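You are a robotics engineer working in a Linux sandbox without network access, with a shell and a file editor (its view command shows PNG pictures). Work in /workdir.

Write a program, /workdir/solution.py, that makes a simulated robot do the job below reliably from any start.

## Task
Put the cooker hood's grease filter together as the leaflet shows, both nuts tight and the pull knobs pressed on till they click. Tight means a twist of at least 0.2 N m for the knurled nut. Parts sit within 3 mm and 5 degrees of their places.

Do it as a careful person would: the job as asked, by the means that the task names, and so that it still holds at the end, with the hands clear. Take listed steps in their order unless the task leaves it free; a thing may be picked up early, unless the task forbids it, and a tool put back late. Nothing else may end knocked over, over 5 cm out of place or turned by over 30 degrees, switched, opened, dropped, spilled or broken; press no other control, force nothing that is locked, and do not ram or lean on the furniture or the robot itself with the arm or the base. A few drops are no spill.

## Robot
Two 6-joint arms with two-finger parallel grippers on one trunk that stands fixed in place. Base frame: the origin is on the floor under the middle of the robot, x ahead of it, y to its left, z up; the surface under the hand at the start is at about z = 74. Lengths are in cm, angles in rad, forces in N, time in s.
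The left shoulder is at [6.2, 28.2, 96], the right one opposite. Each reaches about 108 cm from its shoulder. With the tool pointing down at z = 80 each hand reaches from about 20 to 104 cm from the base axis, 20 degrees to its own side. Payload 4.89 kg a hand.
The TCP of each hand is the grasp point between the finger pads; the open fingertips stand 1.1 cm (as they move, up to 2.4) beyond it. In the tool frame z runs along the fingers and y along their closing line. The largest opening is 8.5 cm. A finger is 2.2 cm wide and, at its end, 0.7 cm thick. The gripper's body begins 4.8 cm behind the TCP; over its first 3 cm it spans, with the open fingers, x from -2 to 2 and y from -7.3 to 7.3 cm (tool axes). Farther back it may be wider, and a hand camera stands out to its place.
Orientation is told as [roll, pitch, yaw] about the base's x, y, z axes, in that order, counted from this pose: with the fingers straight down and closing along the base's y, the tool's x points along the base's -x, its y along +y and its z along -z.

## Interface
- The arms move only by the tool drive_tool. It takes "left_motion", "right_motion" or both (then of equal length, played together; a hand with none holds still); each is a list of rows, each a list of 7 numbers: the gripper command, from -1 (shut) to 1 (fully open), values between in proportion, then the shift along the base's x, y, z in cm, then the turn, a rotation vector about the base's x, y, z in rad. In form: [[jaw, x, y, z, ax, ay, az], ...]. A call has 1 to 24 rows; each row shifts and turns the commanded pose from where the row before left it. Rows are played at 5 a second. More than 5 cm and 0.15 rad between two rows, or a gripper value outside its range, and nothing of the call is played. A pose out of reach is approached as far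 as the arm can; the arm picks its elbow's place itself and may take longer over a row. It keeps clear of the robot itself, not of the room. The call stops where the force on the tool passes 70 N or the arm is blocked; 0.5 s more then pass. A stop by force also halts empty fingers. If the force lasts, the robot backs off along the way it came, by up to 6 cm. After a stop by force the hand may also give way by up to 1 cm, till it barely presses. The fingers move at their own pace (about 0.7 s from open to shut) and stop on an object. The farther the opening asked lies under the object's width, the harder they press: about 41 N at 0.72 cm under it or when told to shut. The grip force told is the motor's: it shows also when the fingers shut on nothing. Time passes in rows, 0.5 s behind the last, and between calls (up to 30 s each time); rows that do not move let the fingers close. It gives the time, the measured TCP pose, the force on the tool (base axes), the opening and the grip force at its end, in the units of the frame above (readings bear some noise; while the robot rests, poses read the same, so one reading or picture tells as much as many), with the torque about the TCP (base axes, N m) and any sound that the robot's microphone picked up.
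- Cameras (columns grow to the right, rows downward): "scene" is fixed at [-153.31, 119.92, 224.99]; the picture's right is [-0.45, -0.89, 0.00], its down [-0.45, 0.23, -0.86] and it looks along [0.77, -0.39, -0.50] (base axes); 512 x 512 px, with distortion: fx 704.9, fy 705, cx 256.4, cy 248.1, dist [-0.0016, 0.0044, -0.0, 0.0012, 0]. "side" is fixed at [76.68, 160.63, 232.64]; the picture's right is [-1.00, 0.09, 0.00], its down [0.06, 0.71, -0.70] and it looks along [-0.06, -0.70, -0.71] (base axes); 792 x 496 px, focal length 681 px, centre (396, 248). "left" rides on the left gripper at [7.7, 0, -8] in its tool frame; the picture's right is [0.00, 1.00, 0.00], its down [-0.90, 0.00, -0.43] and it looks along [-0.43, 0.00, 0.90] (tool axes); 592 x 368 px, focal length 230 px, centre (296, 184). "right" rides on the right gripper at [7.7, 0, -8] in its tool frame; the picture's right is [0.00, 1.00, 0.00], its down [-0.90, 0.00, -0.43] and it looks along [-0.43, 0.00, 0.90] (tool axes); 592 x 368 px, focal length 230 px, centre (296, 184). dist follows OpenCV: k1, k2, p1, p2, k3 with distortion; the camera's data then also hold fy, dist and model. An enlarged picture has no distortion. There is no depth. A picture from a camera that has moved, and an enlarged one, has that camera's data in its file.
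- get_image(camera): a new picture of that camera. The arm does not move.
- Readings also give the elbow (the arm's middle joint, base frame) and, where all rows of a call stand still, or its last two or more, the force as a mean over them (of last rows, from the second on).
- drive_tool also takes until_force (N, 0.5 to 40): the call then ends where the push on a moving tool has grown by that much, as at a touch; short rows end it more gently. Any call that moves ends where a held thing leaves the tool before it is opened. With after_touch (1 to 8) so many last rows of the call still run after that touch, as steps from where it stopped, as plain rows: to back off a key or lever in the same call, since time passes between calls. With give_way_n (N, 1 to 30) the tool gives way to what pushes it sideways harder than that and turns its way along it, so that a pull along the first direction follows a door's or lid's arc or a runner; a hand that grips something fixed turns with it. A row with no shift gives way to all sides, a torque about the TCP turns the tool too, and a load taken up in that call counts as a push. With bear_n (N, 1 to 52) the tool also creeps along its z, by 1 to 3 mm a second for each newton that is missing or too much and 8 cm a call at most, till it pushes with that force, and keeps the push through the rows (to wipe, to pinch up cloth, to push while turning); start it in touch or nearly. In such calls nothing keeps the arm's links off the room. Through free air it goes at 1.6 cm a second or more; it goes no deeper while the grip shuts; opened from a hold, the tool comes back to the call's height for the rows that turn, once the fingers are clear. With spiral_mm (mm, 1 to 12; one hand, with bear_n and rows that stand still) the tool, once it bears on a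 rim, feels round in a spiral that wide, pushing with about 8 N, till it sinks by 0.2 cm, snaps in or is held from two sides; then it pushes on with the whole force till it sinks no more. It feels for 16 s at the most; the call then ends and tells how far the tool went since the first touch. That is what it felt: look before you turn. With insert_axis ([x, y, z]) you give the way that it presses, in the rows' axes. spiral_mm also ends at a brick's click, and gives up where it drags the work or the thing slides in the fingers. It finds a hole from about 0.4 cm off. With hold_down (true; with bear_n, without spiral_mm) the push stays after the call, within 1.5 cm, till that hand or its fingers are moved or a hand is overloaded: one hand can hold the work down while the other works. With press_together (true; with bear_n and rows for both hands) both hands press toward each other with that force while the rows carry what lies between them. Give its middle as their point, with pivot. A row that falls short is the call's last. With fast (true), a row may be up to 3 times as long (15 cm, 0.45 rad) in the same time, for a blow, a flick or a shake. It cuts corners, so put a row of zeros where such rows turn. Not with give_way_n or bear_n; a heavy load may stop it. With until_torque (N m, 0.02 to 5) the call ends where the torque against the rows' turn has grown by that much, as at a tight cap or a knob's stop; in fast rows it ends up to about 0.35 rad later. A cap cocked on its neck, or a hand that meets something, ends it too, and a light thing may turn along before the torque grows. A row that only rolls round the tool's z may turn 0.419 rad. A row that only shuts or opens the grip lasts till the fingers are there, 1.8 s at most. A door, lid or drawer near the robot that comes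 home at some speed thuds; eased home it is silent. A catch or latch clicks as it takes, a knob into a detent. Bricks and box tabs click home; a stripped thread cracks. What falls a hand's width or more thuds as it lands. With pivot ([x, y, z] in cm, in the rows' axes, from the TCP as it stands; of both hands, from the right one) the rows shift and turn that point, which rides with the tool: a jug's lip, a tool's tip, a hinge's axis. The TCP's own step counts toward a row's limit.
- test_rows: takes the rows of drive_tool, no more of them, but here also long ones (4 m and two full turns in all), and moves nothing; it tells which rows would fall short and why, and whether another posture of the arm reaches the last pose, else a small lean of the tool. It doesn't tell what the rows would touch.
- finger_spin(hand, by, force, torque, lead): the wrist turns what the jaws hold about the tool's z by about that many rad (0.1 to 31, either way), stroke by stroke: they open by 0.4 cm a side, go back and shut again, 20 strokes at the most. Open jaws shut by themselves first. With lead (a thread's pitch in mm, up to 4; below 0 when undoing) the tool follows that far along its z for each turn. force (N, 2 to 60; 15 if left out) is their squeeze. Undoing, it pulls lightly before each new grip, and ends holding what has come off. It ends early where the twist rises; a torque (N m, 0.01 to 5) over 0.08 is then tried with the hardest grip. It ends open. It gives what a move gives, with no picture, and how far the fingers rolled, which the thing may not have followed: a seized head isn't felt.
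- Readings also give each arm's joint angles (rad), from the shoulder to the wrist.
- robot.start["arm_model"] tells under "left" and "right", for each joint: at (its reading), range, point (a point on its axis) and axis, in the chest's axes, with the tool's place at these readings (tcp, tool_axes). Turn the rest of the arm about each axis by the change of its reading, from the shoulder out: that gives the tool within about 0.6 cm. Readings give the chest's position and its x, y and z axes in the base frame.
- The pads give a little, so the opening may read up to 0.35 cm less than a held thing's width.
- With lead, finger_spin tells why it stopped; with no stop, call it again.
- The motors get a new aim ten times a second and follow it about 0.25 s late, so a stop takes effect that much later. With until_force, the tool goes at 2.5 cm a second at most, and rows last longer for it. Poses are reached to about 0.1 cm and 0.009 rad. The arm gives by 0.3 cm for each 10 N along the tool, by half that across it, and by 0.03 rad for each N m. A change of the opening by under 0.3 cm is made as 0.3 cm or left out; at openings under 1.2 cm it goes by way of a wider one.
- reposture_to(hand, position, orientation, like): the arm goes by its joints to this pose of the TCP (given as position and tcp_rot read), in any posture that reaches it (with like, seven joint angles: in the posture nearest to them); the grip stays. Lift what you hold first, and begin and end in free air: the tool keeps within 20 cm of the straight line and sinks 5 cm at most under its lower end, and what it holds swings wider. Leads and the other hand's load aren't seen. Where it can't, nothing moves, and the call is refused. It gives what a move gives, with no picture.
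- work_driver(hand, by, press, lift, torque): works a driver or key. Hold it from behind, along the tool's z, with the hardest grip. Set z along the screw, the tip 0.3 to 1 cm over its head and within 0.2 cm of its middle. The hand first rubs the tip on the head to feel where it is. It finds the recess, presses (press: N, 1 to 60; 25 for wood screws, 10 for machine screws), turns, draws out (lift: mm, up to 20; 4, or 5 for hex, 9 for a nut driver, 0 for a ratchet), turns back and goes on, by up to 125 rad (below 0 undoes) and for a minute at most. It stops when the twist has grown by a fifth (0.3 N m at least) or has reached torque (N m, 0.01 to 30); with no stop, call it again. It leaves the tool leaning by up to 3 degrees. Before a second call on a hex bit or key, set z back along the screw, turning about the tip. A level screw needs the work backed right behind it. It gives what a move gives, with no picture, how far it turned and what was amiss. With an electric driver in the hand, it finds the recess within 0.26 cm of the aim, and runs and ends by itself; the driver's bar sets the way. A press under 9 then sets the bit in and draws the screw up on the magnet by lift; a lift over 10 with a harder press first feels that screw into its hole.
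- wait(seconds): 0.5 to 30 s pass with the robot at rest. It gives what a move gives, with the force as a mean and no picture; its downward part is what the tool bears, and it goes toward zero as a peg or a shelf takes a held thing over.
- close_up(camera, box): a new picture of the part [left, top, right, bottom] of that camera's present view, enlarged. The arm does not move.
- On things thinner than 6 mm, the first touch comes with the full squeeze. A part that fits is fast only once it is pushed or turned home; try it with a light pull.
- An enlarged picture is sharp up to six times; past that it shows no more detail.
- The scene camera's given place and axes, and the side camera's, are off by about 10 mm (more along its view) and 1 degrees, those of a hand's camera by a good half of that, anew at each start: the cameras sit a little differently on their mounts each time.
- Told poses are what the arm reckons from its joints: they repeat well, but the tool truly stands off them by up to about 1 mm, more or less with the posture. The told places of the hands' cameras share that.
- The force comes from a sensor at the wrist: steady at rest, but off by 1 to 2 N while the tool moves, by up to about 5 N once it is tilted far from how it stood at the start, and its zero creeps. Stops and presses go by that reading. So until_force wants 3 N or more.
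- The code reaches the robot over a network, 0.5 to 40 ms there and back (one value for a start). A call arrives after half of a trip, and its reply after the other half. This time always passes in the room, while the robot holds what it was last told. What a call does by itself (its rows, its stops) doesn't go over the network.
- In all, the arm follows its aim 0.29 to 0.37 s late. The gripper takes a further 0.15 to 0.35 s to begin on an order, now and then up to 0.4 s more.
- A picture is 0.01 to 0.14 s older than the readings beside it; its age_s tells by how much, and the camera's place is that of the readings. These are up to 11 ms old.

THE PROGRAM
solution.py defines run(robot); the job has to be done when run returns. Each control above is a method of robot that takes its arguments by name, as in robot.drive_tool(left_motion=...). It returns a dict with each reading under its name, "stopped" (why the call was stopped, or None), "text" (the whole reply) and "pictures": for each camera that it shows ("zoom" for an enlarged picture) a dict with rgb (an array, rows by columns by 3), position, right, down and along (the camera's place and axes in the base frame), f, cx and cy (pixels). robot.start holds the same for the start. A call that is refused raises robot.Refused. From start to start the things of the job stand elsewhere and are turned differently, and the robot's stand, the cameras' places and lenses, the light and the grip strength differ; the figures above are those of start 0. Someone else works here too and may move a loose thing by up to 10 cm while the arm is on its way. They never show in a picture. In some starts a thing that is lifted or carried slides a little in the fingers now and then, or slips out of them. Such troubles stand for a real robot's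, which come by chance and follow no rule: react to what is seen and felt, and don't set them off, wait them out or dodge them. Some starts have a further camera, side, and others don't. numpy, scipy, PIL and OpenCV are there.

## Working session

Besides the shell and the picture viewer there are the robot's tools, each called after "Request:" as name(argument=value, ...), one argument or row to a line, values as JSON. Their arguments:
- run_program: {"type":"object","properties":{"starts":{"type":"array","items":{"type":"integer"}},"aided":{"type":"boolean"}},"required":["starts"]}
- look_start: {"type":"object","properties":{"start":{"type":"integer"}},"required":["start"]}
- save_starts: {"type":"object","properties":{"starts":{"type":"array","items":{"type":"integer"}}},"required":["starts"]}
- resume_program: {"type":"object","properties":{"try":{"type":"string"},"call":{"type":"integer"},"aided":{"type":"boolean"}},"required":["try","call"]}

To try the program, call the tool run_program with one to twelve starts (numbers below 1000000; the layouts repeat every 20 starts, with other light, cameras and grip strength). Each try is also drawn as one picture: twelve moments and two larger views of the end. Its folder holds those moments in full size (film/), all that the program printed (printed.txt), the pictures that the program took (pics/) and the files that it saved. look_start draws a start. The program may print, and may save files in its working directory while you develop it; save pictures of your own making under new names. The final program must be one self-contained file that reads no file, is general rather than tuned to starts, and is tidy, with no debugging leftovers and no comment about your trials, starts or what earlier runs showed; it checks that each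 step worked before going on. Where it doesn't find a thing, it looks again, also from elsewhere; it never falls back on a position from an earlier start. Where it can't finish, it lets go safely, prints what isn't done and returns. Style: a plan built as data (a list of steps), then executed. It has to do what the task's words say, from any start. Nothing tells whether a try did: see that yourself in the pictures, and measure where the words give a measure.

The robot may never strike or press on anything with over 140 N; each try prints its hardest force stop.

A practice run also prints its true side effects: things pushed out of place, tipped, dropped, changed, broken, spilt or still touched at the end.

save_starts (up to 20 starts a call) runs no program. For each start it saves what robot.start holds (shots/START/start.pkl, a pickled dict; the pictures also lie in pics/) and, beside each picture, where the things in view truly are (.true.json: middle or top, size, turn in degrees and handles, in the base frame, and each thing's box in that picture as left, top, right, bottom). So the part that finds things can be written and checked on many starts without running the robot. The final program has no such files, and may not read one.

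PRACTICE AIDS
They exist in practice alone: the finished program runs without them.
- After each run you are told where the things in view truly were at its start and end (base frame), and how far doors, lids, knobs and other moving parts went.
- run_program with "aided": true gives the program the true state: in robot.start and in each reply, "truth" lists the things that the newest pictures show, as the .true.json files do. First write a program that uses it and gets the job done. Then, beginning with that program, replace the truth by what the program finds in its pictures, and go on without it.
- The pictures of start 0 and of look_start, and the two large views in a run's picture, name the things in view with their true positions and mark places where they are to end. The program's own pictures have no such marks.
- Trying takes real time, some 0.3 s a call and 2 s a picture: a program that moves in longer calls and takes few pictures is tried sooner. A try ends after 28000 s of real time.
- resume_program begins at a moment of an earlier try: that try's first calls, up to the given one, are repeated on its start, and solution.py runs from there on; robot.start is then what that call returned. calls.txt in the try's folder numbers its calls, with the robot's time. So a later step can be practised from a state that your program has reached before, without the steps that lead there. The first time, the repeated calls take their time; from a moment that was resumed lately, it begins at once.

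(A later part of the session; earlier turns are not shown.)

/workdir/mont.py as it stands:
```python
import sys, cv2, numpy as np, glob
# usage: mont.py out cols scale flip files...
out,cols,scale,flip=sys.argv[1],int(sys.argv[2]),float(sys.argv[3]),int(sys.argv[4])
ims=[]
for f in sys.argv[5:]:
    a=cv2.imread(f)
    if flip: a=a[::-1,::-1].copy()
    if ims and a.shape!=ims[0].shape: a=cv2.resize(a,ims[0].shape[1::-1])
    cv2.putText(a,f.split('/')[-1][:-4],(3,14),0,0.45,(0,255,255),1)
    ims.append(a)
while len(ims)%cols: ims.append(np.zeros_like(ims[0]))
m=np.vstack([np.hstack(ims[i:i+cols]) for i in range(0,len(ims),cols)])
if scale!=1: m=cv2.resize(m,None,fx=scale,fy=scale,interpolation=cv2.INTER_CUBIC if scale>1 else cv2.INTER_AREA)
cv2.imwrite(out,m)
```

View /workdir/tmp/ov1.png

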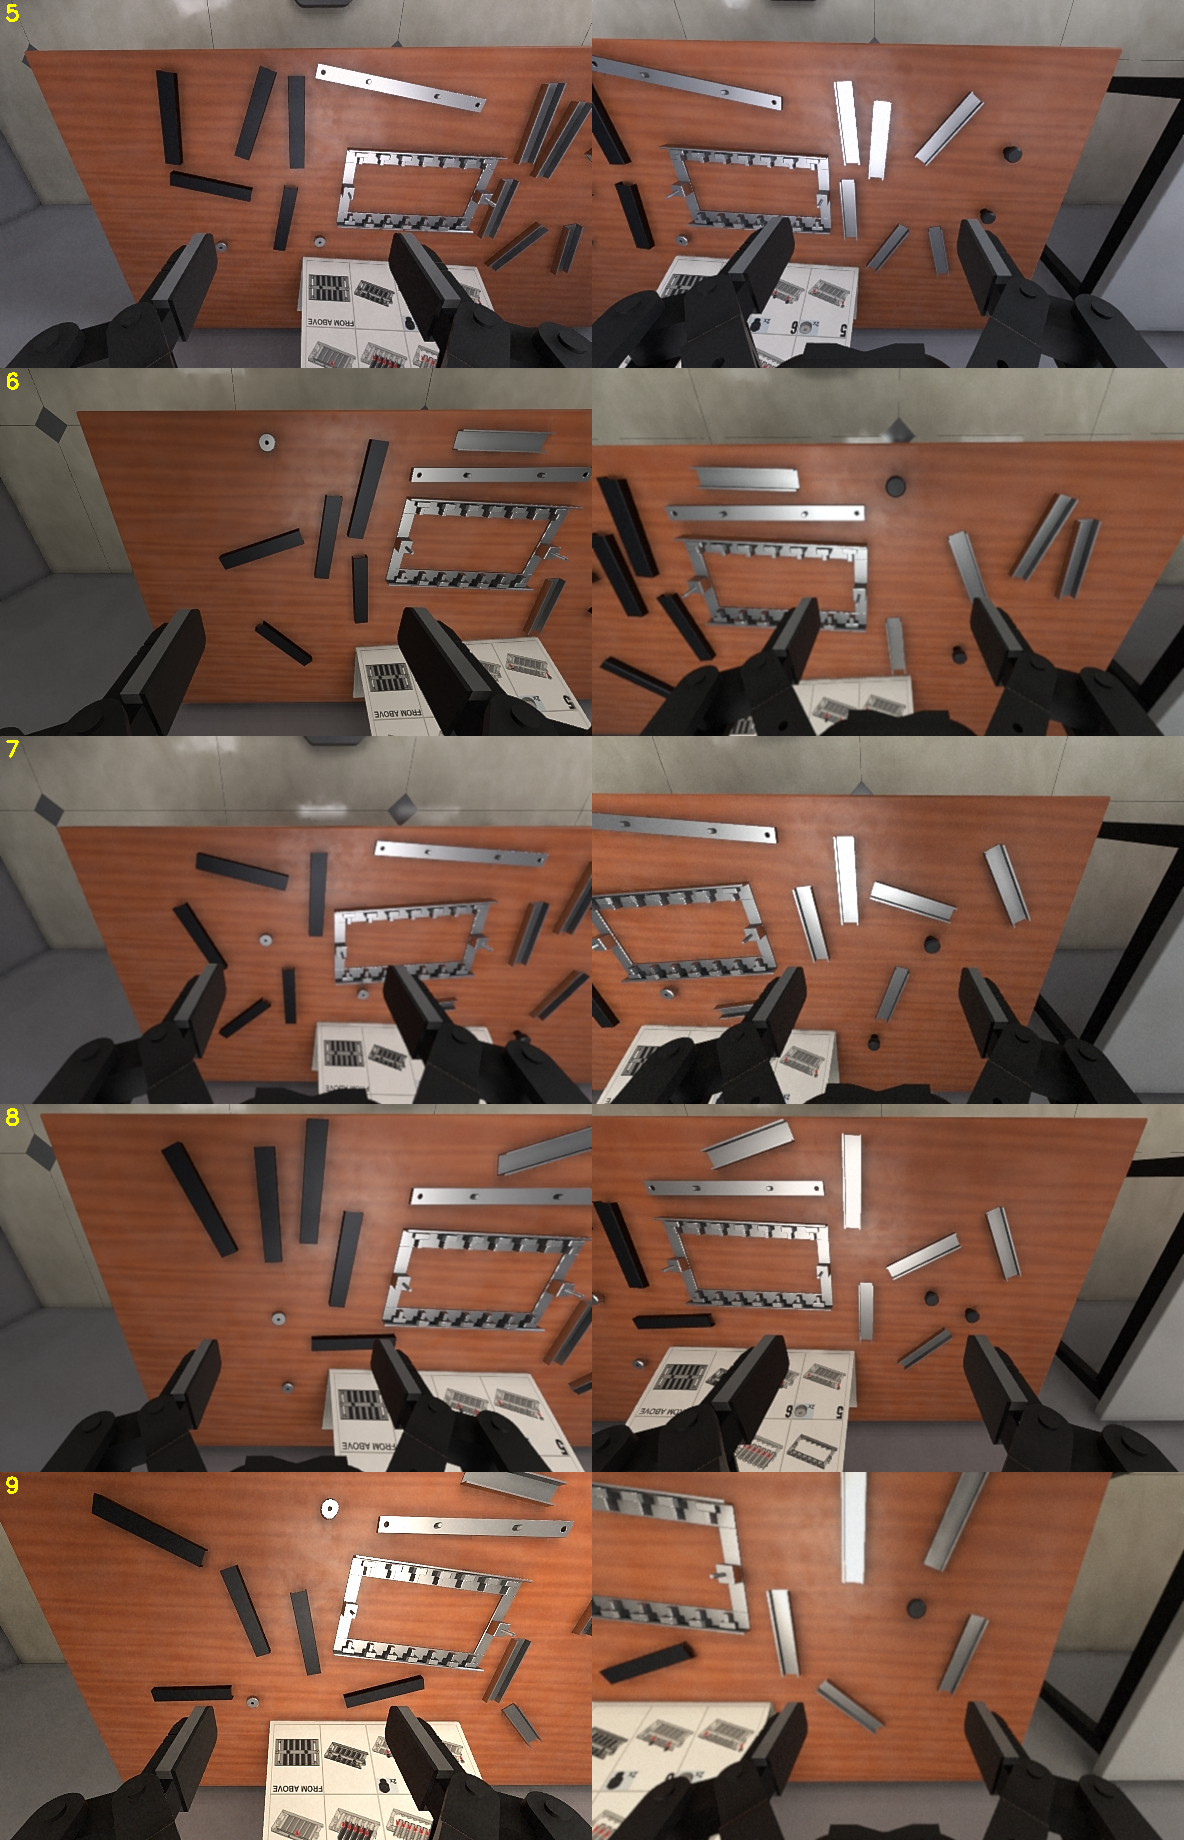

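View /workdir/tmp/ov2.png

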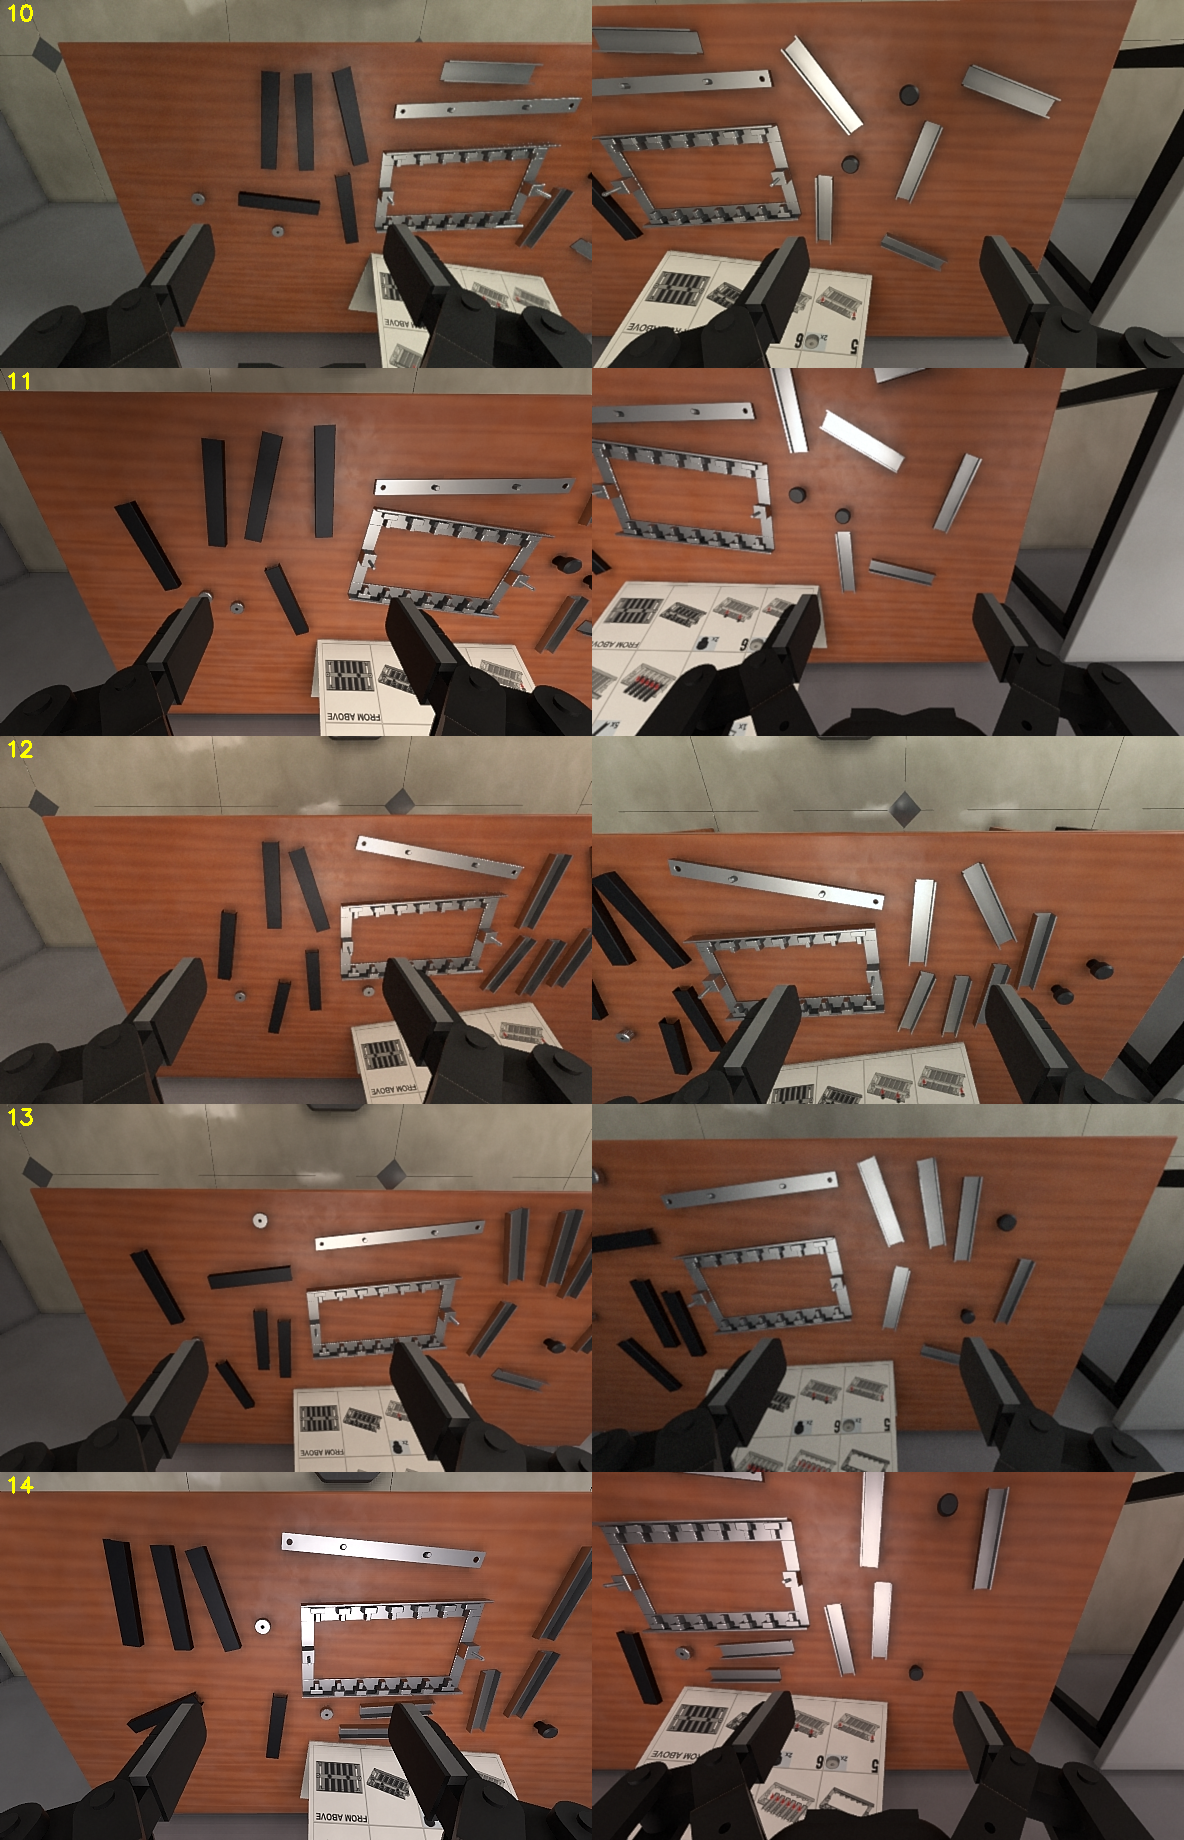

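View /workdir/tmp/ov3.png

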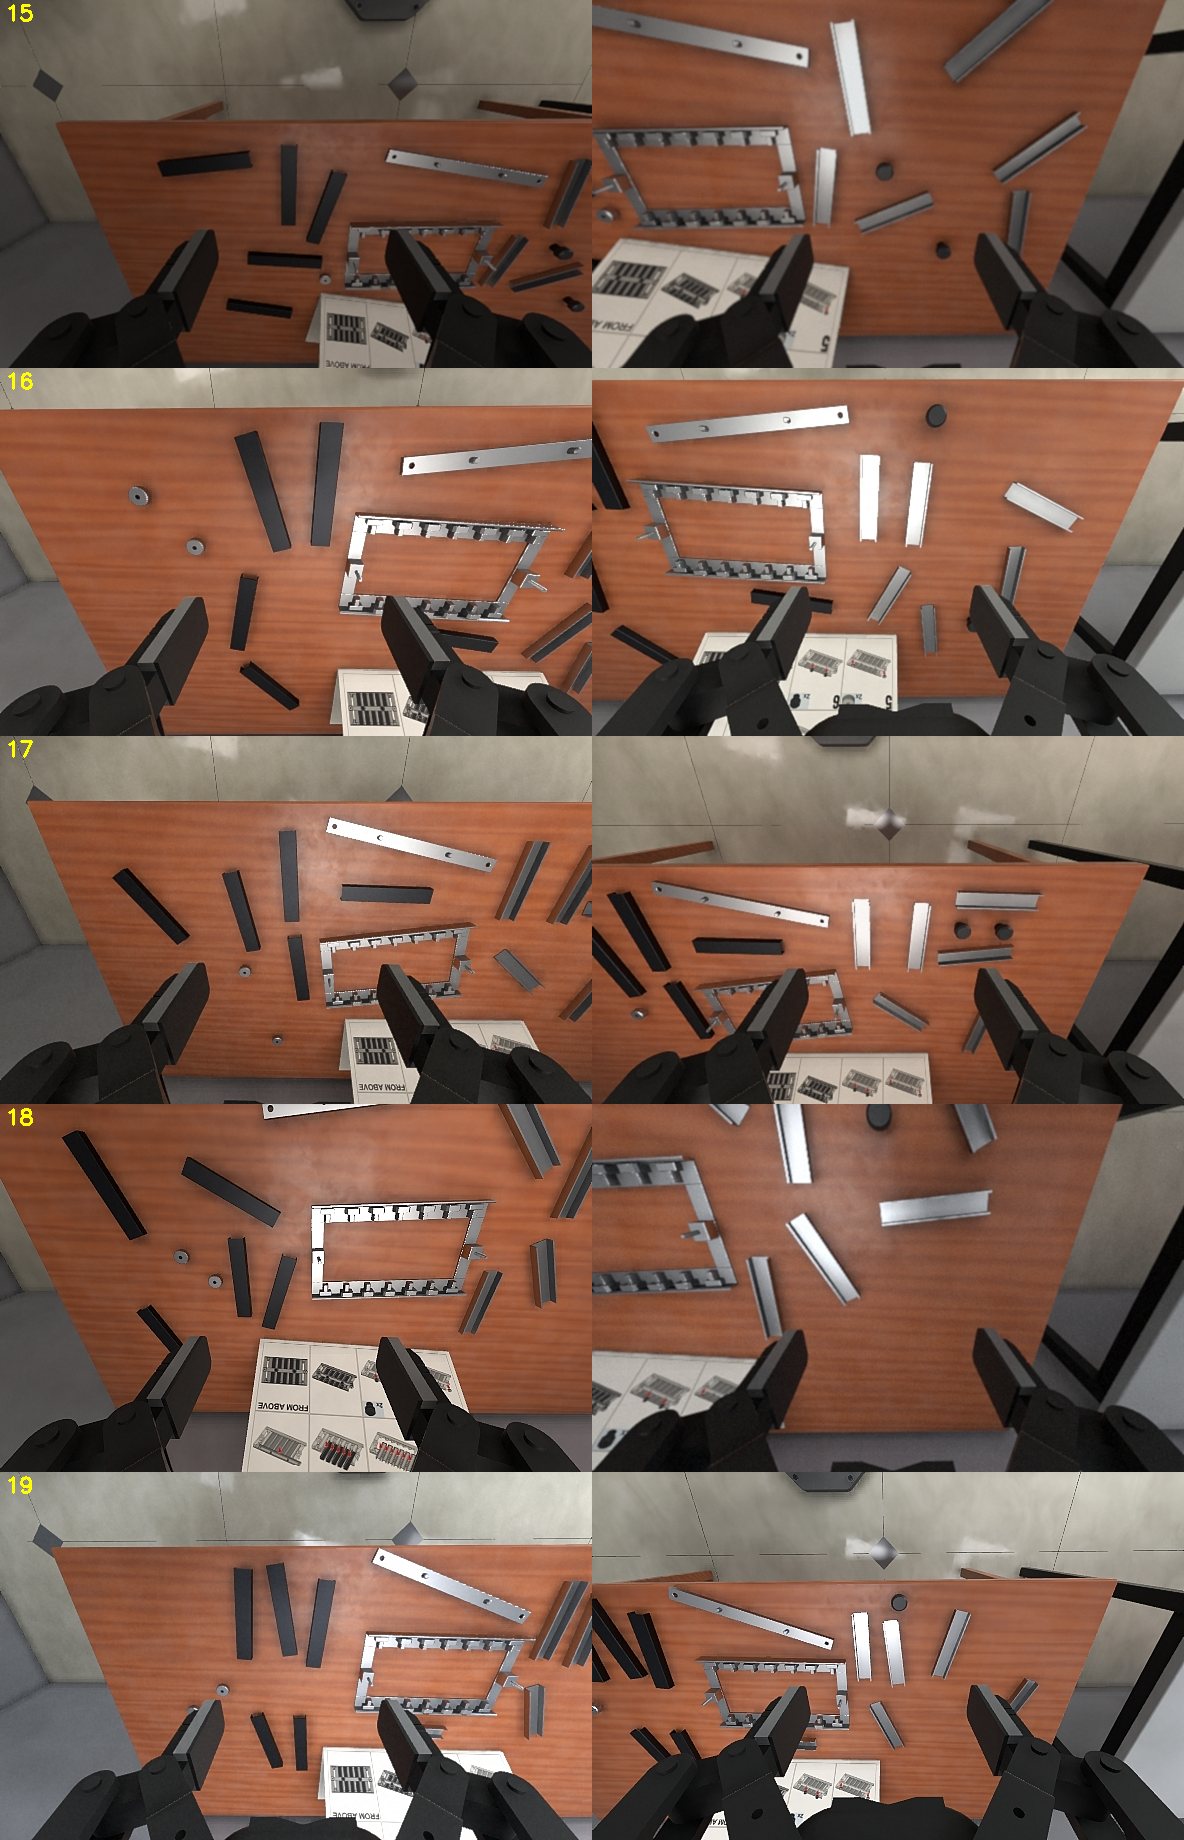

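```bash
cd /workdir; python3 - <<'E'
import json,glob,pickle,collections, numpy as np
for s in range(20):
    th={}
    for f in glob.glob(f'shots/{s}/pics/*.true.json'):
        for t in json.load(open(f))['things']:
            th[(t['name'],tuple(t['centre']))]=t
    d=pickle.load(open(f'shots/{s}/start.pkl','rb')); P=d['pictures']
    c=collections.Counter((t['name'],tuple(t['size']),t['tilt'],t['foot_top_z'][0]) for t in th.values())
    print(s,'L',d['left_position'],d['left_tcp_rot'],'R',d['right_position'],d['chest position'], P['left']['f'],P['right']['f'], P['left'].get('dist'),P['left']['rgb'].shape)
    print('    ',' '.join(f'{k[0][-4:]}x{v}' for k,v in c.items()), set(k[2:] for k in c),end='')
    for n in ('filter frame','clamp bar','knurled nut','pull knob'):
        print(' ',n[-4:],[(*t['centre'][:2],t['yaw']) for t in th.values() if t['name']==n],end='')
    print()
    for n in ('grease trough','baffle'):
        a=np.array([t['centre'][:2] for t in th.values() if t['name']==n]); print('     ',n,a.min(0),a.max(0),end='')
    print()
from scipy.spatial.transform import Rotation as Rot
print('camera in tool frame')
for s in range(20):
    d=pickle.load(open(f'shots/{s}/start.pkl','rb')); P=d['pictures']
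    for h in ('left','right'):
        R=Rot.from_euler('xyz',d[h+'_tcp_rot']).as_matrix()@np.diag([-1,1,-1])
        c=P[h]; print(s,h[0],np.round(R.T@(c['position']-d[h+'_position']),2),np.round(R.T@c['along'],3),np.round(R.T@c['right'],3),c['f'],end='   ')
    print()
E
```

```text
0 L [68.37, 29.26, 106.61] [0.0, 0.0, 0.0] R [54.31, -24.08, 104.52] [0.01, 0.0, 96.01] 229.9 229.9 None (368, 592, 3)
     ramex1 oughx6 fflex5  barx1  nutx2 knobx1 {(0, 74.0)}  rame [(72.6, 5.0, -90.0)]   bar [(58.4, -4.9, -89.0)]   nut [(92.6, -12.1, 148.0), (89.0, -37.4, -46.0)]  knob [(86.3, 17.0, -85.0)]
      grease trough [54.8 24.4] [81.4 54.6]      baffle [ 62.5 -41.9] [85.6 -8. ]
1 L [53.37, 26.35, 103.57] [0.0, 0.0, 0.0] R [61.81, -21.85, 103.37] [0.01, 0.0, 96.0] 229.9 229.9 None (368, 592, 3)
     ramex1 oughx6 fflex5  barx1  nutx2 knobx1 {(0, 74.0)}  rame [(67.1, 0.1, -93.0)]   bar [(54.3, 1.9, -91.0)]   nut [(62.5, -34.0, -80.0), (54.0, -20.3, -30.0)]  knob [(80.5, 33.4, -17.0)]
      grease trough [51.4 20.6] [70.6 54.1]      baffle [ 46.9 -41.9] [ 73.2 -14. ]
2 L [64.42, 38.99, 102.51] [0.0, -0.002, 0.002] R [56.27, -19.13, 104.93] [-0.0, -0.01, 96.0] 229.9 229.9 None (368, 592, 3)
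     ramex1 oughx6 fflex5  barx1  nutx2 knobx1 {(0, 74.0)}  rame [(69.3, 6.6, -83.0)]   bar [(53.6, 6.1, 97.0)]   nut [(78.4, -32.6, 93.0), (89.0, -25.3, 153.0)]  knob [(86.2, 16.0, 83.0)]
      grease trough [58.3 25.7] [80.3 52.6]      baffle [ 62.9 -31.6] [ 90. -11.]
3 L [54.75, 27.47, 101.44] [0.0, 0.0, 0.0] R [65.08, -31.32, 108.23] [0.02, 0.0, 96.01] 229.9 229.9 None (368, 592, 3)
     ramex1 oughx6 fflex5  barx1  nutx2 knobx1 {(0, 74.0)}  rame [(69.4, -1.7, -90.0)]   bar [(48.8, -2.3, -93.0)]   nut [(62.5, -38.8, 175.0), (81.9, -8.4, 134.0)]  knob [(75.2, 46.2, 79.0)]
      grease trough [52.9 18.7] [95.7 36.8]      baffle [ 54.6 -40. ] [ 88.3 -21.3]
4 L [68.22, 17.81, 99.04] [0.0, 0.0, 0.0] R [66.21, -42.14, 106.28] [-0.0, -0.01, 95.99] 229.9 229.9 None (368, 592, 3)
     ramex1 oughx6 fflex5  barx1  nutx2 knobx1 {(0, 74.0)}  rame [(61.7, -5.8, -98.0)]   bar [(45.0, -3.0, -84.0)]   nut [(62.4, -42.2, 96.0), (81.4, -35.0, -112.0)]  knob [(42.3, 33.2, -4.0)]
      grease trough [49.8 15.2] [76.6 36.4]      baffle [ 45.9 -45.6] [ 67.9 -25.3]
5 L [54.89, 38.0, 106.54] [0.0, 0.0, 0.0] R [55.0, -10.68, 108.56] [-0.03, 0.01, 96.0] 229.9 229.9 None (368, 592, 3)
     ramex1 oughx6 fflex5  barx1  nutx2 knobx1 {(0, 74.0)}  rame [(69.1, 12.6, 87.0)]   bar [(49.6, 6.6, 79.0)]   nut [(82.6, -28.3, 102.0), (81.2, -6.0, 36.0)]  knob [(60.3, 60.9, 73.0)]
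      grease trough [56. 31.] [84.4 50.7]      baffle [ 53.9 -33.4] [ 75.6 -11. ]
6 L [57.07, 24.72, 98.61] [0.0, -0.002, 0.004] R [59.83, -27.34, 107.18] [0.0, 0.0, 96.0] 229.9 229.9 None (368, 592, 3)
     ramex1 oughx6 fflex5  barx1  nutx2 knobx1 {(0, 74.0)}  rame [(70.6, 5.7, -93.0)]   bar [(57.7, 6.0, -90.0)]   nut [(88.5, -2.4, -69.0), (52.9, -31.8, -14.0)]  knob [(53.8, 25.2, -65.0)]
      grease trough [52.8  4.4] [85.3 54.1]      baffle [ 60.5 -33.9] [ 95.3 -14.3]
7 L [59.04, 43.67, 101.1] [0.0, 0.0, 0.002] R [54.19, -14.19, 106.18] [-0.0, -0.0, 96.02] 229.9 229.9 None (368, 592, 3)
     ramex1 oughx6 fflex5  barx1  nutx2 knobx1 {(0, 74.0)}  rame [(70.5, 7.6, -86.0)]   bar [(52.8, 13.0, -94.0)]   nut [(69.5, -20.9, 97.0), (83.6, 0.2, -12.0)]  knob [(96.9, 41.0, 140.0)]
      grease trough [61.  15.2] [87.6 63. ]      baffle [ 55.9 -33.9] [ 91.8 -11. ]
8 L [59.43, 19.64, 108.79] [-0.002, 0.0, 0.0] R [60.24, -36.34, 101.5] [0.0, 0.01, 96.0] 229.9 229.9 None (368, 592, 3)
     ramex1 oughx6 fflex5  barx1  nutx2 knobx1 {(0, 74.0)}  rame [(67.2, -5.4, -92.0)]   bar [(53.5, -5.0, -90.0)]   nut [(91.5, -38.1, -92.0), (74.1, -39.5, 76.0)]  knob [(73.6, 29.0, -137.0)]
      grease trough [47.5 -1.4] [87.4 41.7]      baffle [ 52.4 -50. ] [ 79.8 -25.4]
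9 L [64.15, 42.43, 99.93] [0.0, 0.0, 0.002] R [54.0, -15.02, 106.51] [-0.0, 0.01, 96.0] 229.9 229.9 None (368, 592, 3)
     ramex1 oughx6 fflex5  barx1  nutx2 knobx1 {(0, 74.0)}  rame [(57.5, 7.6, -97.0)]   bar [(43.3, 11.9, 89.0)]   nut [(75.5, -24.0, 89.0), (41.2, -10.3, -90.0)]  knob [(63.9, 46.6, -9.0)]
      grease trough [37.9 15.6] [82.4 54.4]      baffle [ 44.3 -36.9] [73.6  3. ]
10 L [64.61, 23.74, 102.71] [0.0, 0.0, -0.002] R [60.06, -38.74, 106.02] [0.0, 0.0, 96.0] 229.9 229.9 None (368, 592, 3)
     ramex1 oughx6 fflex5  barx1  nutx2 knobx1 {(0, 74.0)}  rame [(72.9, -8.3, -87.0)]   bar [(57.8, -8.0, -88.0)]   nut [(82.5, -42.7, 148.0), (74.8, -58.0, 23.0)]  knob [(59.6, 26.2, 27.0)]
      grease trough [52.6 -9.2] [89.3 40.9]      baffle [ 59.8 -43.4] [ 77.6 -28.6]
11 L [67.64, 43.74, 107.77] [0.0, -0.002, 0.0] R [56.72, -18.75, 102.24] [0.01, 0.0, 95.99] 229.9 229.9 None (368, 592, 3)
     ramex1 oughx6 fflex5  barx1  nutx2 knobx1 {(0, 74.0)}  rame [(68.9, 6.6, -98.0)]   bar [(55.2, 7.5, -89.0)]   nut [(75.4, -35.6, 22.0), (77.9, -30.0, 173.0)]  knob [(67.9, 27.3, 53.0)]
      grease trough [48.8 28. ] [84.6 55.3]      baffle [ 55.3 -43.3] [ 76.6 -14.7]
12 L [53.51, 16.66, 99.03] [0.0, 0.0, 0.0] R [54.82, -23.18, 107.1] [-0.01, 0.0, 96.0] 229.9 229.9 None (368, 592, 3)
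     ramex1 oughx6 fflex5  barx1  nutx2 knobx1 {(0, 74.0)}  rame [(71.0, 0.3, -86.0)]   bar [(55.2, 1.2, -100.0)]   nut [(84.5, -7.2, 56.0), (86.1, -36.1, -140.0)]  knob [(74.5, 46.0, 129.0)]
      grease trough [58.9 21.1] [78.6 39.5]      baffle [ 60.5 -37.5] [ 89.9 -19.4]
13 L [61.82, 24.76, 107.83] [0.0, -0.003, 0.0] R [54.02, -14.87, 108.54] [0.01, -0.01, 95.99] 229.9 229.9 None (368, 592, 3)
     ramex1 oughx6 fflex5  barx1  nutx2 knobx1 {(0, 74.0)}  rame [(73.4, 2.5, 97.0)]   bar [(55.9, 2.9, 97.0)]   nut [(53.4, -21.3, 131.0), (79.7, -37.0, 167.0)]  knob [(61.0, 45.4, -31.0)]
      grease trough [58.1 24.6] [90.9 50.1]      baffle [ 64.1 -42.2] [ 93.4 -17.5]
14 L [63.58, 23.76, 105.86] [-0.002, 0.0, 0.0] R [52.37, -20.1, 103.71] [-0.01, 0.0, 96.01] 229.9 229.9 None (368, 592, 3)
     ramex1 oughx6 fflex5  barx1  nutx2 knobx1 {(0, 74.0)}  rame [(61.4, -4.5, -88.0)]   bar [(45.7, -7.5, 85.0)]   nut [(74.7, -14.1, -47.0), (56.9, -25.4, -168.0)]  knob [(50.9, 33.0, -85.0)]
      grease trough [52.3 -4.1] [79.6 40.3]      baffle [ 52.3 -46.4] [ 78.6 -24.1]
15 L [69.29, 20.01, 100.86] [0.0, 0.0, 0.002] R [48.97, -34.54, 104.34] [-0.01, -0.0, 95.98] 229.9 229.9 None (368, 592, 3)
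     ramex1 oughx6 fflex5  barx1  nutx2 knobx1 {(0, 74.0)}  rame [(76.5, -9.4, 91.0)]   bar [(56.5, -4.9, -100.0)]   nut [(83.0, -28.5, -20.0), (72.9, -55.8, 140.0)]  knob [(90.6, 30.3, 17.0)]
      grease trough [56.2  9.5] [85.8 43.4]      baffle [ 55.5 -50.7] [ 93.4 -29.4]
16 L [58.82, 13.06, 103.99] [0.0, 0.0, 0.0] R [54.72, -35.49, 98.73] [0.0, 0.02, 95.98] 229.9 229.9 None (368, 592, 3)
     ramex1 oughx6 fflex5  barx1  nutx2 knobx1 {(0, 74.0)}  rame [(66.0, -12.9, -94.0)]   bar [(49.0, -7.0, -85.0)]   nut [(53.8, -56.6, 89.0), (61.4, -50.4, 94.0)]  knob [(48.1, 19.8, -44.0)]
      grease trough [60.2 10. ] [89.2 39.4]      baffle [ 53.2 -44.8] [94.1 -6.3]
17 L [53.3, 17.39, 103.63] [0.0, 0.0, 0.0] R [62.74, -26.75, 106.49] [0.01, 0.01, 96.02] 229.9 229.9 None (368, 592, 3)
     ramex1 oughx6 fflex5  barx1  nutx2 knobx1 {(0, 74.0)}  rame [(84.5, -6.7, -82.0)]   bar [(60.1, -7.7, -103.0)]   nut [(85.6, -37.7, 68.0), (106.7, -31.5, 150.0)]  knob [(64.8, 37.6, -138.0)]
      grease trough [59.3 12.4] [91.8 37.5]      baffle [ 65.8 -53.7] [ 85.2 -10.8]
18 L [60.17, 43.3, 98.01] [0.0, 0.0, 0.0] R [54.76, -12.01, 106.82] [0.01, -0.01, 95.99] 229.9 229.9 None (368, 592, 3)
     ramex1 oughx6 fflex5  barx1  nutx2 knobx1 {(0, 74.0)}  rame [(59.1, 5.4, -88.0)]   bar [(36.8, -2.2, -84.0)]   nut [(59.9, -32.7, -51.0), (64.7, -27.3, -10.0)]  knob [(46.5, 42.4, 100.0)]
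      grease trough [41.1 22.1] [69.8 50.9]      baffle [ 48.8 -42.3] [ 78.2 -15.5]
19 L [50.31, 24.8, 106.83] [0.0, 0.0, 0.002] R [56.8, -25.41, 105.0] [-0.0, -0.0, 96.0] 229.9 229.9 None (368, 592, 3)
     ramex1 oughx6 fflex5  barx1  nutx2 knobx1 {(0, 74.0)}  rame [(71.5, 1.2, -92.0)]   bar [(55.0, 0.2, 70.0)]   nut [(80.1, -47.7, 141.0), (74.8, -40.8, -7.0)]  knob [(74.9, 43.5, -164.0)]
      grease trough [60.6 -0.1] [85.6 52. ]      baffle [ 59. -35.] [ 89.8 -21.8]
camera in tool frame
0 l [ 7.69  0.04 -8.  ] [-0.43  -0.003  0.903] [-0.002  1.     0.002] 229.9   0 r [ 7.69  0.02 -8.09] [-0.429 -0.002  0.903] [-0.001  1.     0.002] 229.9   
1 l [ 7.72  0.02 -8.01] [-0.43  -0.     0.903] [-0.  1.  0.] 229.9   1 r [ 7.72  0.   -8.14] [-0.43   0.001  0.903] [ 0.001  1.    -0.001] 229.9   
2 l [ 7.69  0.01 -8.01] [-0.43  -0.     0.903] [-0.001  1.    -0.   ] 229.9   2 r [ 7.7  -0.03 -8.06] [-0.431  0.     0.903] [-0.  1. -0.] 229.9   
3 l [ 7.69 -0.01 -7.98] [-0.431  0.     0.902] [0.001 1.    0.   ] 229.9   3 r [ 7.65  0.02 -8.08] [-0.431  0.     0.902] [0.001 1.    0.   ] 229.9   
4 l [ 7.67 -0.01 -7.99] [-0.43  -0.001  0.903] [0.001 1.    0.002] 229.9   4 r [ 7.65  0.02 -8.09] [-0.43  -0.001  0.903] [0.001 1.    0.001] 229.9   
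5 l [ 7.7  -0.01 -8.  ] [-0.43   0.     0.903] [-0.001  1.    -0.001] 229.9   5 r [ 7.71  0.   -8.08] [-0.43   0.     0.903] [-0.     1.    -0.001] 229.9   
6 l [ 7.59  0.01 -7.76] [-0.431 -0.002  0.902] [-0.002  1.     0.001] 229.9   6 r [ 7.7   0.01 -8.09] [-0.431 -0.     0.902] [-0.001  1.     0.   ] 229.9   
7 l [ 7.69 -0.02 -8.01] [-0.43  -0.002  0.903] [-0.001  1.     0.002] 229.9   7 r [ 7.68 -0.06 -8.09] [-0.43  -0.001  0.903] [-0.001  1.     0.   ] 229.9   
8 l [ 7.68 -0.02 -8.01] [-0.43   0.002  0.903] [ 0.001  1.    -0.002] 229.9   8 r [ 7.5  -0.07 -7.62] [-0.429  0.002  0.903] [ 0.002  1.    -0.001] 229.9   
9 l [ 7.69  0.01 -7.99] [-0.431 -0.001  0.902] [-0.002  1.     0.   ] 229.9   9 r [ 7.69  0.01 -8.07] [-0.431  0.001  0.902] [ 0.     1.    -0.001] 229.9   
10 l [ 7.7  -0.04 -8.03] [-0.429  0.002  0.903] [ 0.001  1.    -0.002] 229.9   10 r [ 7.71  0.   -8.1 ] [-0.429  0.002  0.903] [ 0.     1.    -0.002] 229.9   
11 l [ 7.68  0.01 -8.  ] [-0.429  0.001  0.903] [ 0.001  1.    -0.   ] 229.9   11 r [ 7.65  0.02 -8.04] [-0.43   0.001  0.903] [ 0.001  1.    -0.001] 229.9   
12 l [ 7.69  0.   -8.  ] [-0.43   0.     0.903] [0.001 1.    0.   ] 229.9   12 r [ 7.71 -0.01 -8.06] [-0.431  0.001  0.902] [ 0.002  1.    -0.   ] 229.9   
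13 l [ 7.69 -0.04 -8.  ] [-0.431 -0.001  0.902] [0.    1.    0.001] 229.9   13 r [ 7.67 -0.04 -8.1 ] [-0.432  0.     0.902] [0. 1. 0.] 229.9   
14 l [ 7.7   0.   -8.01] [-0.431  0.001  0.902] [-0.     1.    -0.001] 229.9   14 r [ 7.71  0.   -8.09] [-0.43   0.     0.903] [-0.001  1.    -0.   ] 229.9   
15 l [ 7.7   0.04 -8.01] [-0.43  -0.001  0.903] [-0.001  1.     0.001] 229.9   15 r [ 7.68  0.02 -8.11] [-0.431  0.     0.902] [0.001 1.    0.001] 229.9   
16 l [ 7.69 -0.02 -8.01] [-0.43   0.001  0.903] [-0.001  1.    -0.001] 229.9   16 r [ 7.67  0.02 -8.06] [-0.43   0.001  0.903] [-0.001  1.    -0.002] 229.9   
17 l [ 7.72  0.03 -8.  ] [-0.43  -0.001  0.903] [-0.001  1.     0.001] 229.9   17 r [ 7.69 -0.03 -8.09] [-0.429 -0.     0.903] [-0.001  1.     0.   ] 229.9   
18 l [ 7.71 -0.01 -7.98] [-0.43   0.     0.903] [-0.001  1.    -0.001] 229.9   18 r [ 7.69 -0.01 -8.07] [-0.43   0.001  0.903] [-0.002  1.    -0.002] 229.9   
19 l [ 7.73  0.03 -7.98] [-0.431 -0.     0.902] [-0.  1.  0.] 229.9   19 r [ 7.68  0.04 -8.06] [-0.431  0.     0.902] [-0.  1. -0.] 229.9   
```

```bash
cd /workdir
cat > explib.py <<'E'
import numpy as np, cv2, pickle
from scipy.spatial.transform import Rotation as Rot
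LOG=[]
class X:
    def __init__(s,robot): s.r=robot; s.st=robot.start; s.jaw={"left":1,"right":1}
    def move(s, hand, p, rpy, jaw=None, settle=1, **kw):
        if jaw is not None: s.jaw[hand]=jaw
        st=s.st
        p0=np.array(st[hand+"_position"]); R0=Rot.from_euler("xyz",st[hand+"_tcp_rot"])
        R1=Rot.from_euler("xyz",rpy); rv=(R1*R0.inv()).as_rotvec(); d=np.array(p)-p0
        n=int(max(np.linalg.norm(d)/4,np.linalg.norm(rv)/0.14))+1
        rows=[[s.jaw[hand],*(d/n),*(rv/n)]]*n+[[s.jaw[hand],0,0,0,0,0,0]]*settle
        for i in range(0,len(rows),24):
            s.st=s.r.drive_tool(**{hand+"_motion":[list(map(float,r)) for r in rows[i:i+24]]},**kw)
        st=s.st
        print("move",p,rpy,"->",st["stopped"], st[hand+"_position"], st[hand+"_tcp_rot"],st[hand+"_finger_gap"],st[hand+"_ft_force"])
        return st
    def pic(s,hand,tag=""):
        r=s.r.get_image(camera=hand); c=r["pictures"][hand]; s.c=c
        LOG.append(dict(c,hand=hand,tag=tag,zoom=1,tcp=s.st[hand+"_position"],rot=s.st[hand+"_tcp_rot"],gap=s.st[hand+"_finger_gap"]))
        return c
    def zoom(s,hand,P,k,tag=""):
        c=s.c; d=np.array(P)-c["position"]; z=d@c["along"]
        u,v=c["cx"]+c["f"]*(d@c["right"])/z, c["cy"]+c["f"]*(d@c["down"])/z
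        return s.box(hand,u,v,k,tag)
    def box(s,hand,u,v,k,tag=""):
        w,h=296/k,184/k
        u=min(max(u,w),592-w); v=min(max(v,h),368-h)
        z=s.r.close_up(camera=hand, box=[int(u-w),int(v-h),int(u+w),int(v+h)])["pictures"]["zoom"]
        LOG.append(dict(z,hand=hand,tag=tag,zoom=k,tcp=s.st[hand+"_position"],rot=s.st[hand+"_tcp_rot"],gap=s.st[hand+"_finger_gap"]))
        return z
    def aim(s,hand,P,dist,yaw,lean,jaw=None):
        """camera axis through P from dist, lean = angle of the view from vertical"""
        R=Rot.from_euler("xyz",[0,0.4445-lean,yaw]); T=R.as_matrix()@np.diag([-1.,1,-1])
        cam=np.array(P)-dist*(T@np.array([-0.43,0,0.903]))
        return s.move(hand,np.round(cam-T@np.array([7.7,0,-8]),2),[0,0.4445-lean,yaw],jaw)
    def save(s): pickle.dump(LOG,open("log.pkl","wb"))
E
cat explib.py > solution.py; cat >> solution.py <<'E'
def run(robot):
    x=X(robot); F=np.array([72.6,5,75])
    x.move("right",[50,-40,104],[0,0,0])
    for yaw,lean,dist,off in [(0,0,30,[2,0,0]),(0,0,22,[3,0,0]),(0,0.44,27,[2,0,0]),(1.5,0.2,28,[0,4,0]),(0.8,0.3,30,[2,2,0]),(-0.8,0.3,30,[2,-2,0]),(-1.5,0.2,28,[0,-4,0]),(-1.5,0.6,26,[0,-4,0]),(0,0.7,26,[2,0,0])]:
        x.aim("left",F+off,dist,yaw,lean); x.pic("left","frame")
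        for dy in (-9,9):
            x.zoom("left",F+[0,dy,0],2.2,"frame")
    # close views
    for P,yaw,lean in [([72.6,18.5,77],0,0.44),([72.6,18.5,77],0,0.9),([72.6,18.5,77],0,0.0),([80,5,75],0,0.8),([80,16,75],0,0.5),([80,5,75],0,0.0),([79,16,75],1.4,0.8)]:
        x.aim("left",P,19,yaw,lean); x.pic("left","close"); x.zoom("left",P,5,"close")
    for P,yaw,lean in [([58.2,8.6,75],0,0.0),([58.2,8.6,75],0,0.9),([58.3,1.4,75.3],0,0.0),([58.3,1.4,75.3],0,0.9),([86.3,17,75.4],0,0.9),([86.3,17,75.4],0,0.2),([74.4,35,74.7],0,0.9),([74.4,35,74.7],0,0.0)]:
        x.aim("left",P,19,yaw,lean); x.pic("left","part"); x.zoom("left",P,6,"part")
    x.move("left",[60,45,100],[0,0,0])
    for g in (1,0.3,0,-0.2,-0.35,-0.6,-1):
        x.move("left",[60,45,100],[0,0,0],g,settle=6); x.pic("left","finger")
    x.save()
E
```

```text
(no output)
```

Request:
run_program(
  starts=[0],
)

```text
start 0: the program ran to its end; ended at 77 s after 97 calls; force stops 0; side effects: none; picture: runs/004_start0/film.png
truly, at the start (base frame, cm): filter frame middle [72.6, 5.0, 76.4], turned -90.0 degrees; grease trough middle [62.2, 24.6, 74.7], turned -97.0 degrees; grease trough middle [54.8, 37.7, 74.7], turned 12.0 degrees; grease trough middle [66.0, 42.6, 74.7], turned 129.0 degrees; grease trough middle [79.8, 24.4, 74.7], turned -89.0 degrees; grease trough middle [81.4, 35.2, 74.7], turned -87.0 degrees; grease trough middle [66.1, 54.6, 74.7], turned -109.0 degrees; baffle middle [70.5, -20.7, 74.7], turned -169.0 degrees; baffle middle [71.9, -41.9, 74.7], turned -32.0 degrees; baffle middle [62.5, -30.1, 74.7], turned 174.0 degrees; baffle middle [85.6, -8.0, 74.7], turned 170.0 degrees; baffle middle [82.2, -29.1, 74.7], turned -10.0 degrees; clamp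 bar middle [58.4, -4.9, 75.0], turned -89.0 degrees; knurled nut middle [92.6, -12.1, 74.7], turned 148.0 degrees; pull knob middle [86.3, 17.0, 75.4], turned -85.0 degrees; knurled nut middle [89.0, -37.4, 74.7], turned -46.0 degrees
truly, at the end (base frame, cm): filter frame middle [72.6, 5.0, 76.4], turned -90.0 degrees; grease trough middle [62.2, 24.6, 74.7], turned -97.0 degrees; grease trough middle [54.8, 37.7, 74.7], turned 12.0 degrees; grease trough middle [66.0, 42.6, 74.7], turned 129.0 degrees; grease trough middle [79.8, 24.4, 74.7], turned -89.0 degrees; grease trough middle [81.4, 35.2, 74.7], turned -87.0 degrees; grease trough middle [66.1, 54.6, 74.7], turned -109.0 degrees; baffle middle [70.5, -20.7, 74.7], turned -169.0 degrees; baffle middle [71.9, -41.9, 74.7], turned -32.0 degrees; baffle middle [62.5, -30.1, 74.7], turned 174.0 degrees; baffle middle [85.6, -8.0, 74.7], turned 170.0 degrees; baffle middle [82.2, -29.1, 74.7], turned -10.0 degrees; clamp bar middle [58.4, -4.9, 75.0], turned -89.0 degrees; knurled nut middle [92.6, -12.1, 74.7], turned 148.0 degrees; pull knob middle [86.3, 17.0, 75.4], turned -85.0 degrees; knurled nut middle [89.0, -37.4, 74.7], turned -46.0 degrees
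 -1.3, 0.3]
move [68.15 18.5  85.02] [0, -0.4555, 0] -> None [68.16, 18.46, 85.01] [0.004, -0.454, 0.0] 8.53 [-0.5, -2.1, -1.2]
move [76.11 18.5  85.47] [0, 0.4445, 0] -> None [76.2, 18.56, 85.51] [0.002, 0.441, 0.0] 8.53 [0.1, 1.0, 2.7]
move [76.37  5.   83.42] [0, -0.35550000000000004, 0] -> None [76.32, 4.99, 83.4] [-0.002, -0.356, -0.002] 8.53 [-1.1, -1.5, -0.9]
move [79.02 16.   84.12] [0, -0.055499999999999994, 0] -> None [78.98, 16.02, 84.14] [-0.003, -0.056, 0.005] 8.53 [-0.2, -1.4, 0.5]
move [83.51  5.   83.47] [0, 0.4445, 0] -> None [82.45, 7.55, 83.57] [-0.002, 0.328, -0.003] 8.53 [0.7, 0.8, 1.8]
move [78.38 12.42 83.42] [0, -0.35550000000000004, 1.4] -> None [78.41, 12.4, 83.47] [0.0, -0.356, 1.403] 8.53 [-0.6, -0.5, 1.7]
move [61.71  8.6  83.47] [0, 0.4445, 0] -> None [61.64, 8.55, 83.5] [0.0, 0.443, -0.004] 8.53 [0.6, 0.9, 2.0]
move [53.75  8.6  83.02] [0, -0.4555, 0] -> None [53.77, 8.61, 83.01] [-0.002, -0.452, 0.007] 8.53 [-1.1, -2.0, -1.3]
move [61.81  1.4  83.77] [0, 0.4445, 0] -> None [61.87, 1.45, 83.76] [-0.002, 0.442, -0.002] 8.53 [-0.3, 1.0, 2.6]
move [53.85  1.4  83.32] [0, -0.4555, 0] -> None [53.8, 1.36, 83.35] [-0.003, -0.452, 0.0] 8.53 [-0.9, -2.4, -1.5]
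move [81.85 17.   83.42] [0, -0.4555, 0] -> None [81.85, 17.01, 83.43] [0.002, -0.459, -0.005] 8.53 [-1.5, -2.4, -2.1]
move [88.06 17.   84.4 ] [0, 0.2445, 0] -> None [87.9, 17.06, 84.32] [0.005, 0.239, 0.002] 8.53 [0.2, 0.5, 1.1]
move [69.95 35.   82.72] [0, -0.4555, 0] -> None [70.2, 34.94, 82.8] [-0.007, -0.447, 0.0] 8.53 [-0.7, -2.3, -1.6]
move [77.91 35.   83.17] [0, 0.4445, 0] -> None [77.88, 34.98, 83.14] [0.005, 0.444, -0.002] 8.53 [0.5, 1.3, 2.5]
move [60, 45, 100] [0, 0, 0] -> None [60.04, 44.99, 100.01] [0.001, 0.0, 0.004] 8.53 [-0.4, -0.7, -0.1]
move [60, 45, 100] [0, 0, 0] -> None [60.05, 44.98, 99.98] [0.001, 0.002, 0.004] 8.53 [0.0, -0.7, -0.3]
move [60, 45, 100] [0, 0, 0] -> None [59.98, 45.02, 99.97] [0.002, 0.002, -0.005] 5.51 [-0.5, -1.0, 0.2]
move [60, 45, 100] [0, 0, 0] -> None [59.95, 45.04, 100.04] [-0.004, -0.007, 0.003] 4.23 [-0.7, -0.5, 0.1]
move [60, 45, 100] [0, 0, 0] -> None [60.03, 44.99, 100.06] [0.002, 0.002, -0.005] 3.45 [-0.4, -0.4, 0.1]
move [60, 45, 100] [0, 0, 0] -> None [60.05, 44.97, 99.96] [0.002, 0.002, 0.003] 2.73 [-0.6, -0.7, 0.1]
move [60, 45, 100] [0, 0, 0] -> None [59.97, 45.0, 99.96] [0.002, 0.002, 0.003] 1.71 [-0.3, -0.7, 0.4]
move [60, 45, 100] [0, 0, 0] -> None [60.0, 45.02, 100.02] [-0.007, -0.002, -0.003] 0.0 [0.0, -0.2, 0.0]
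```

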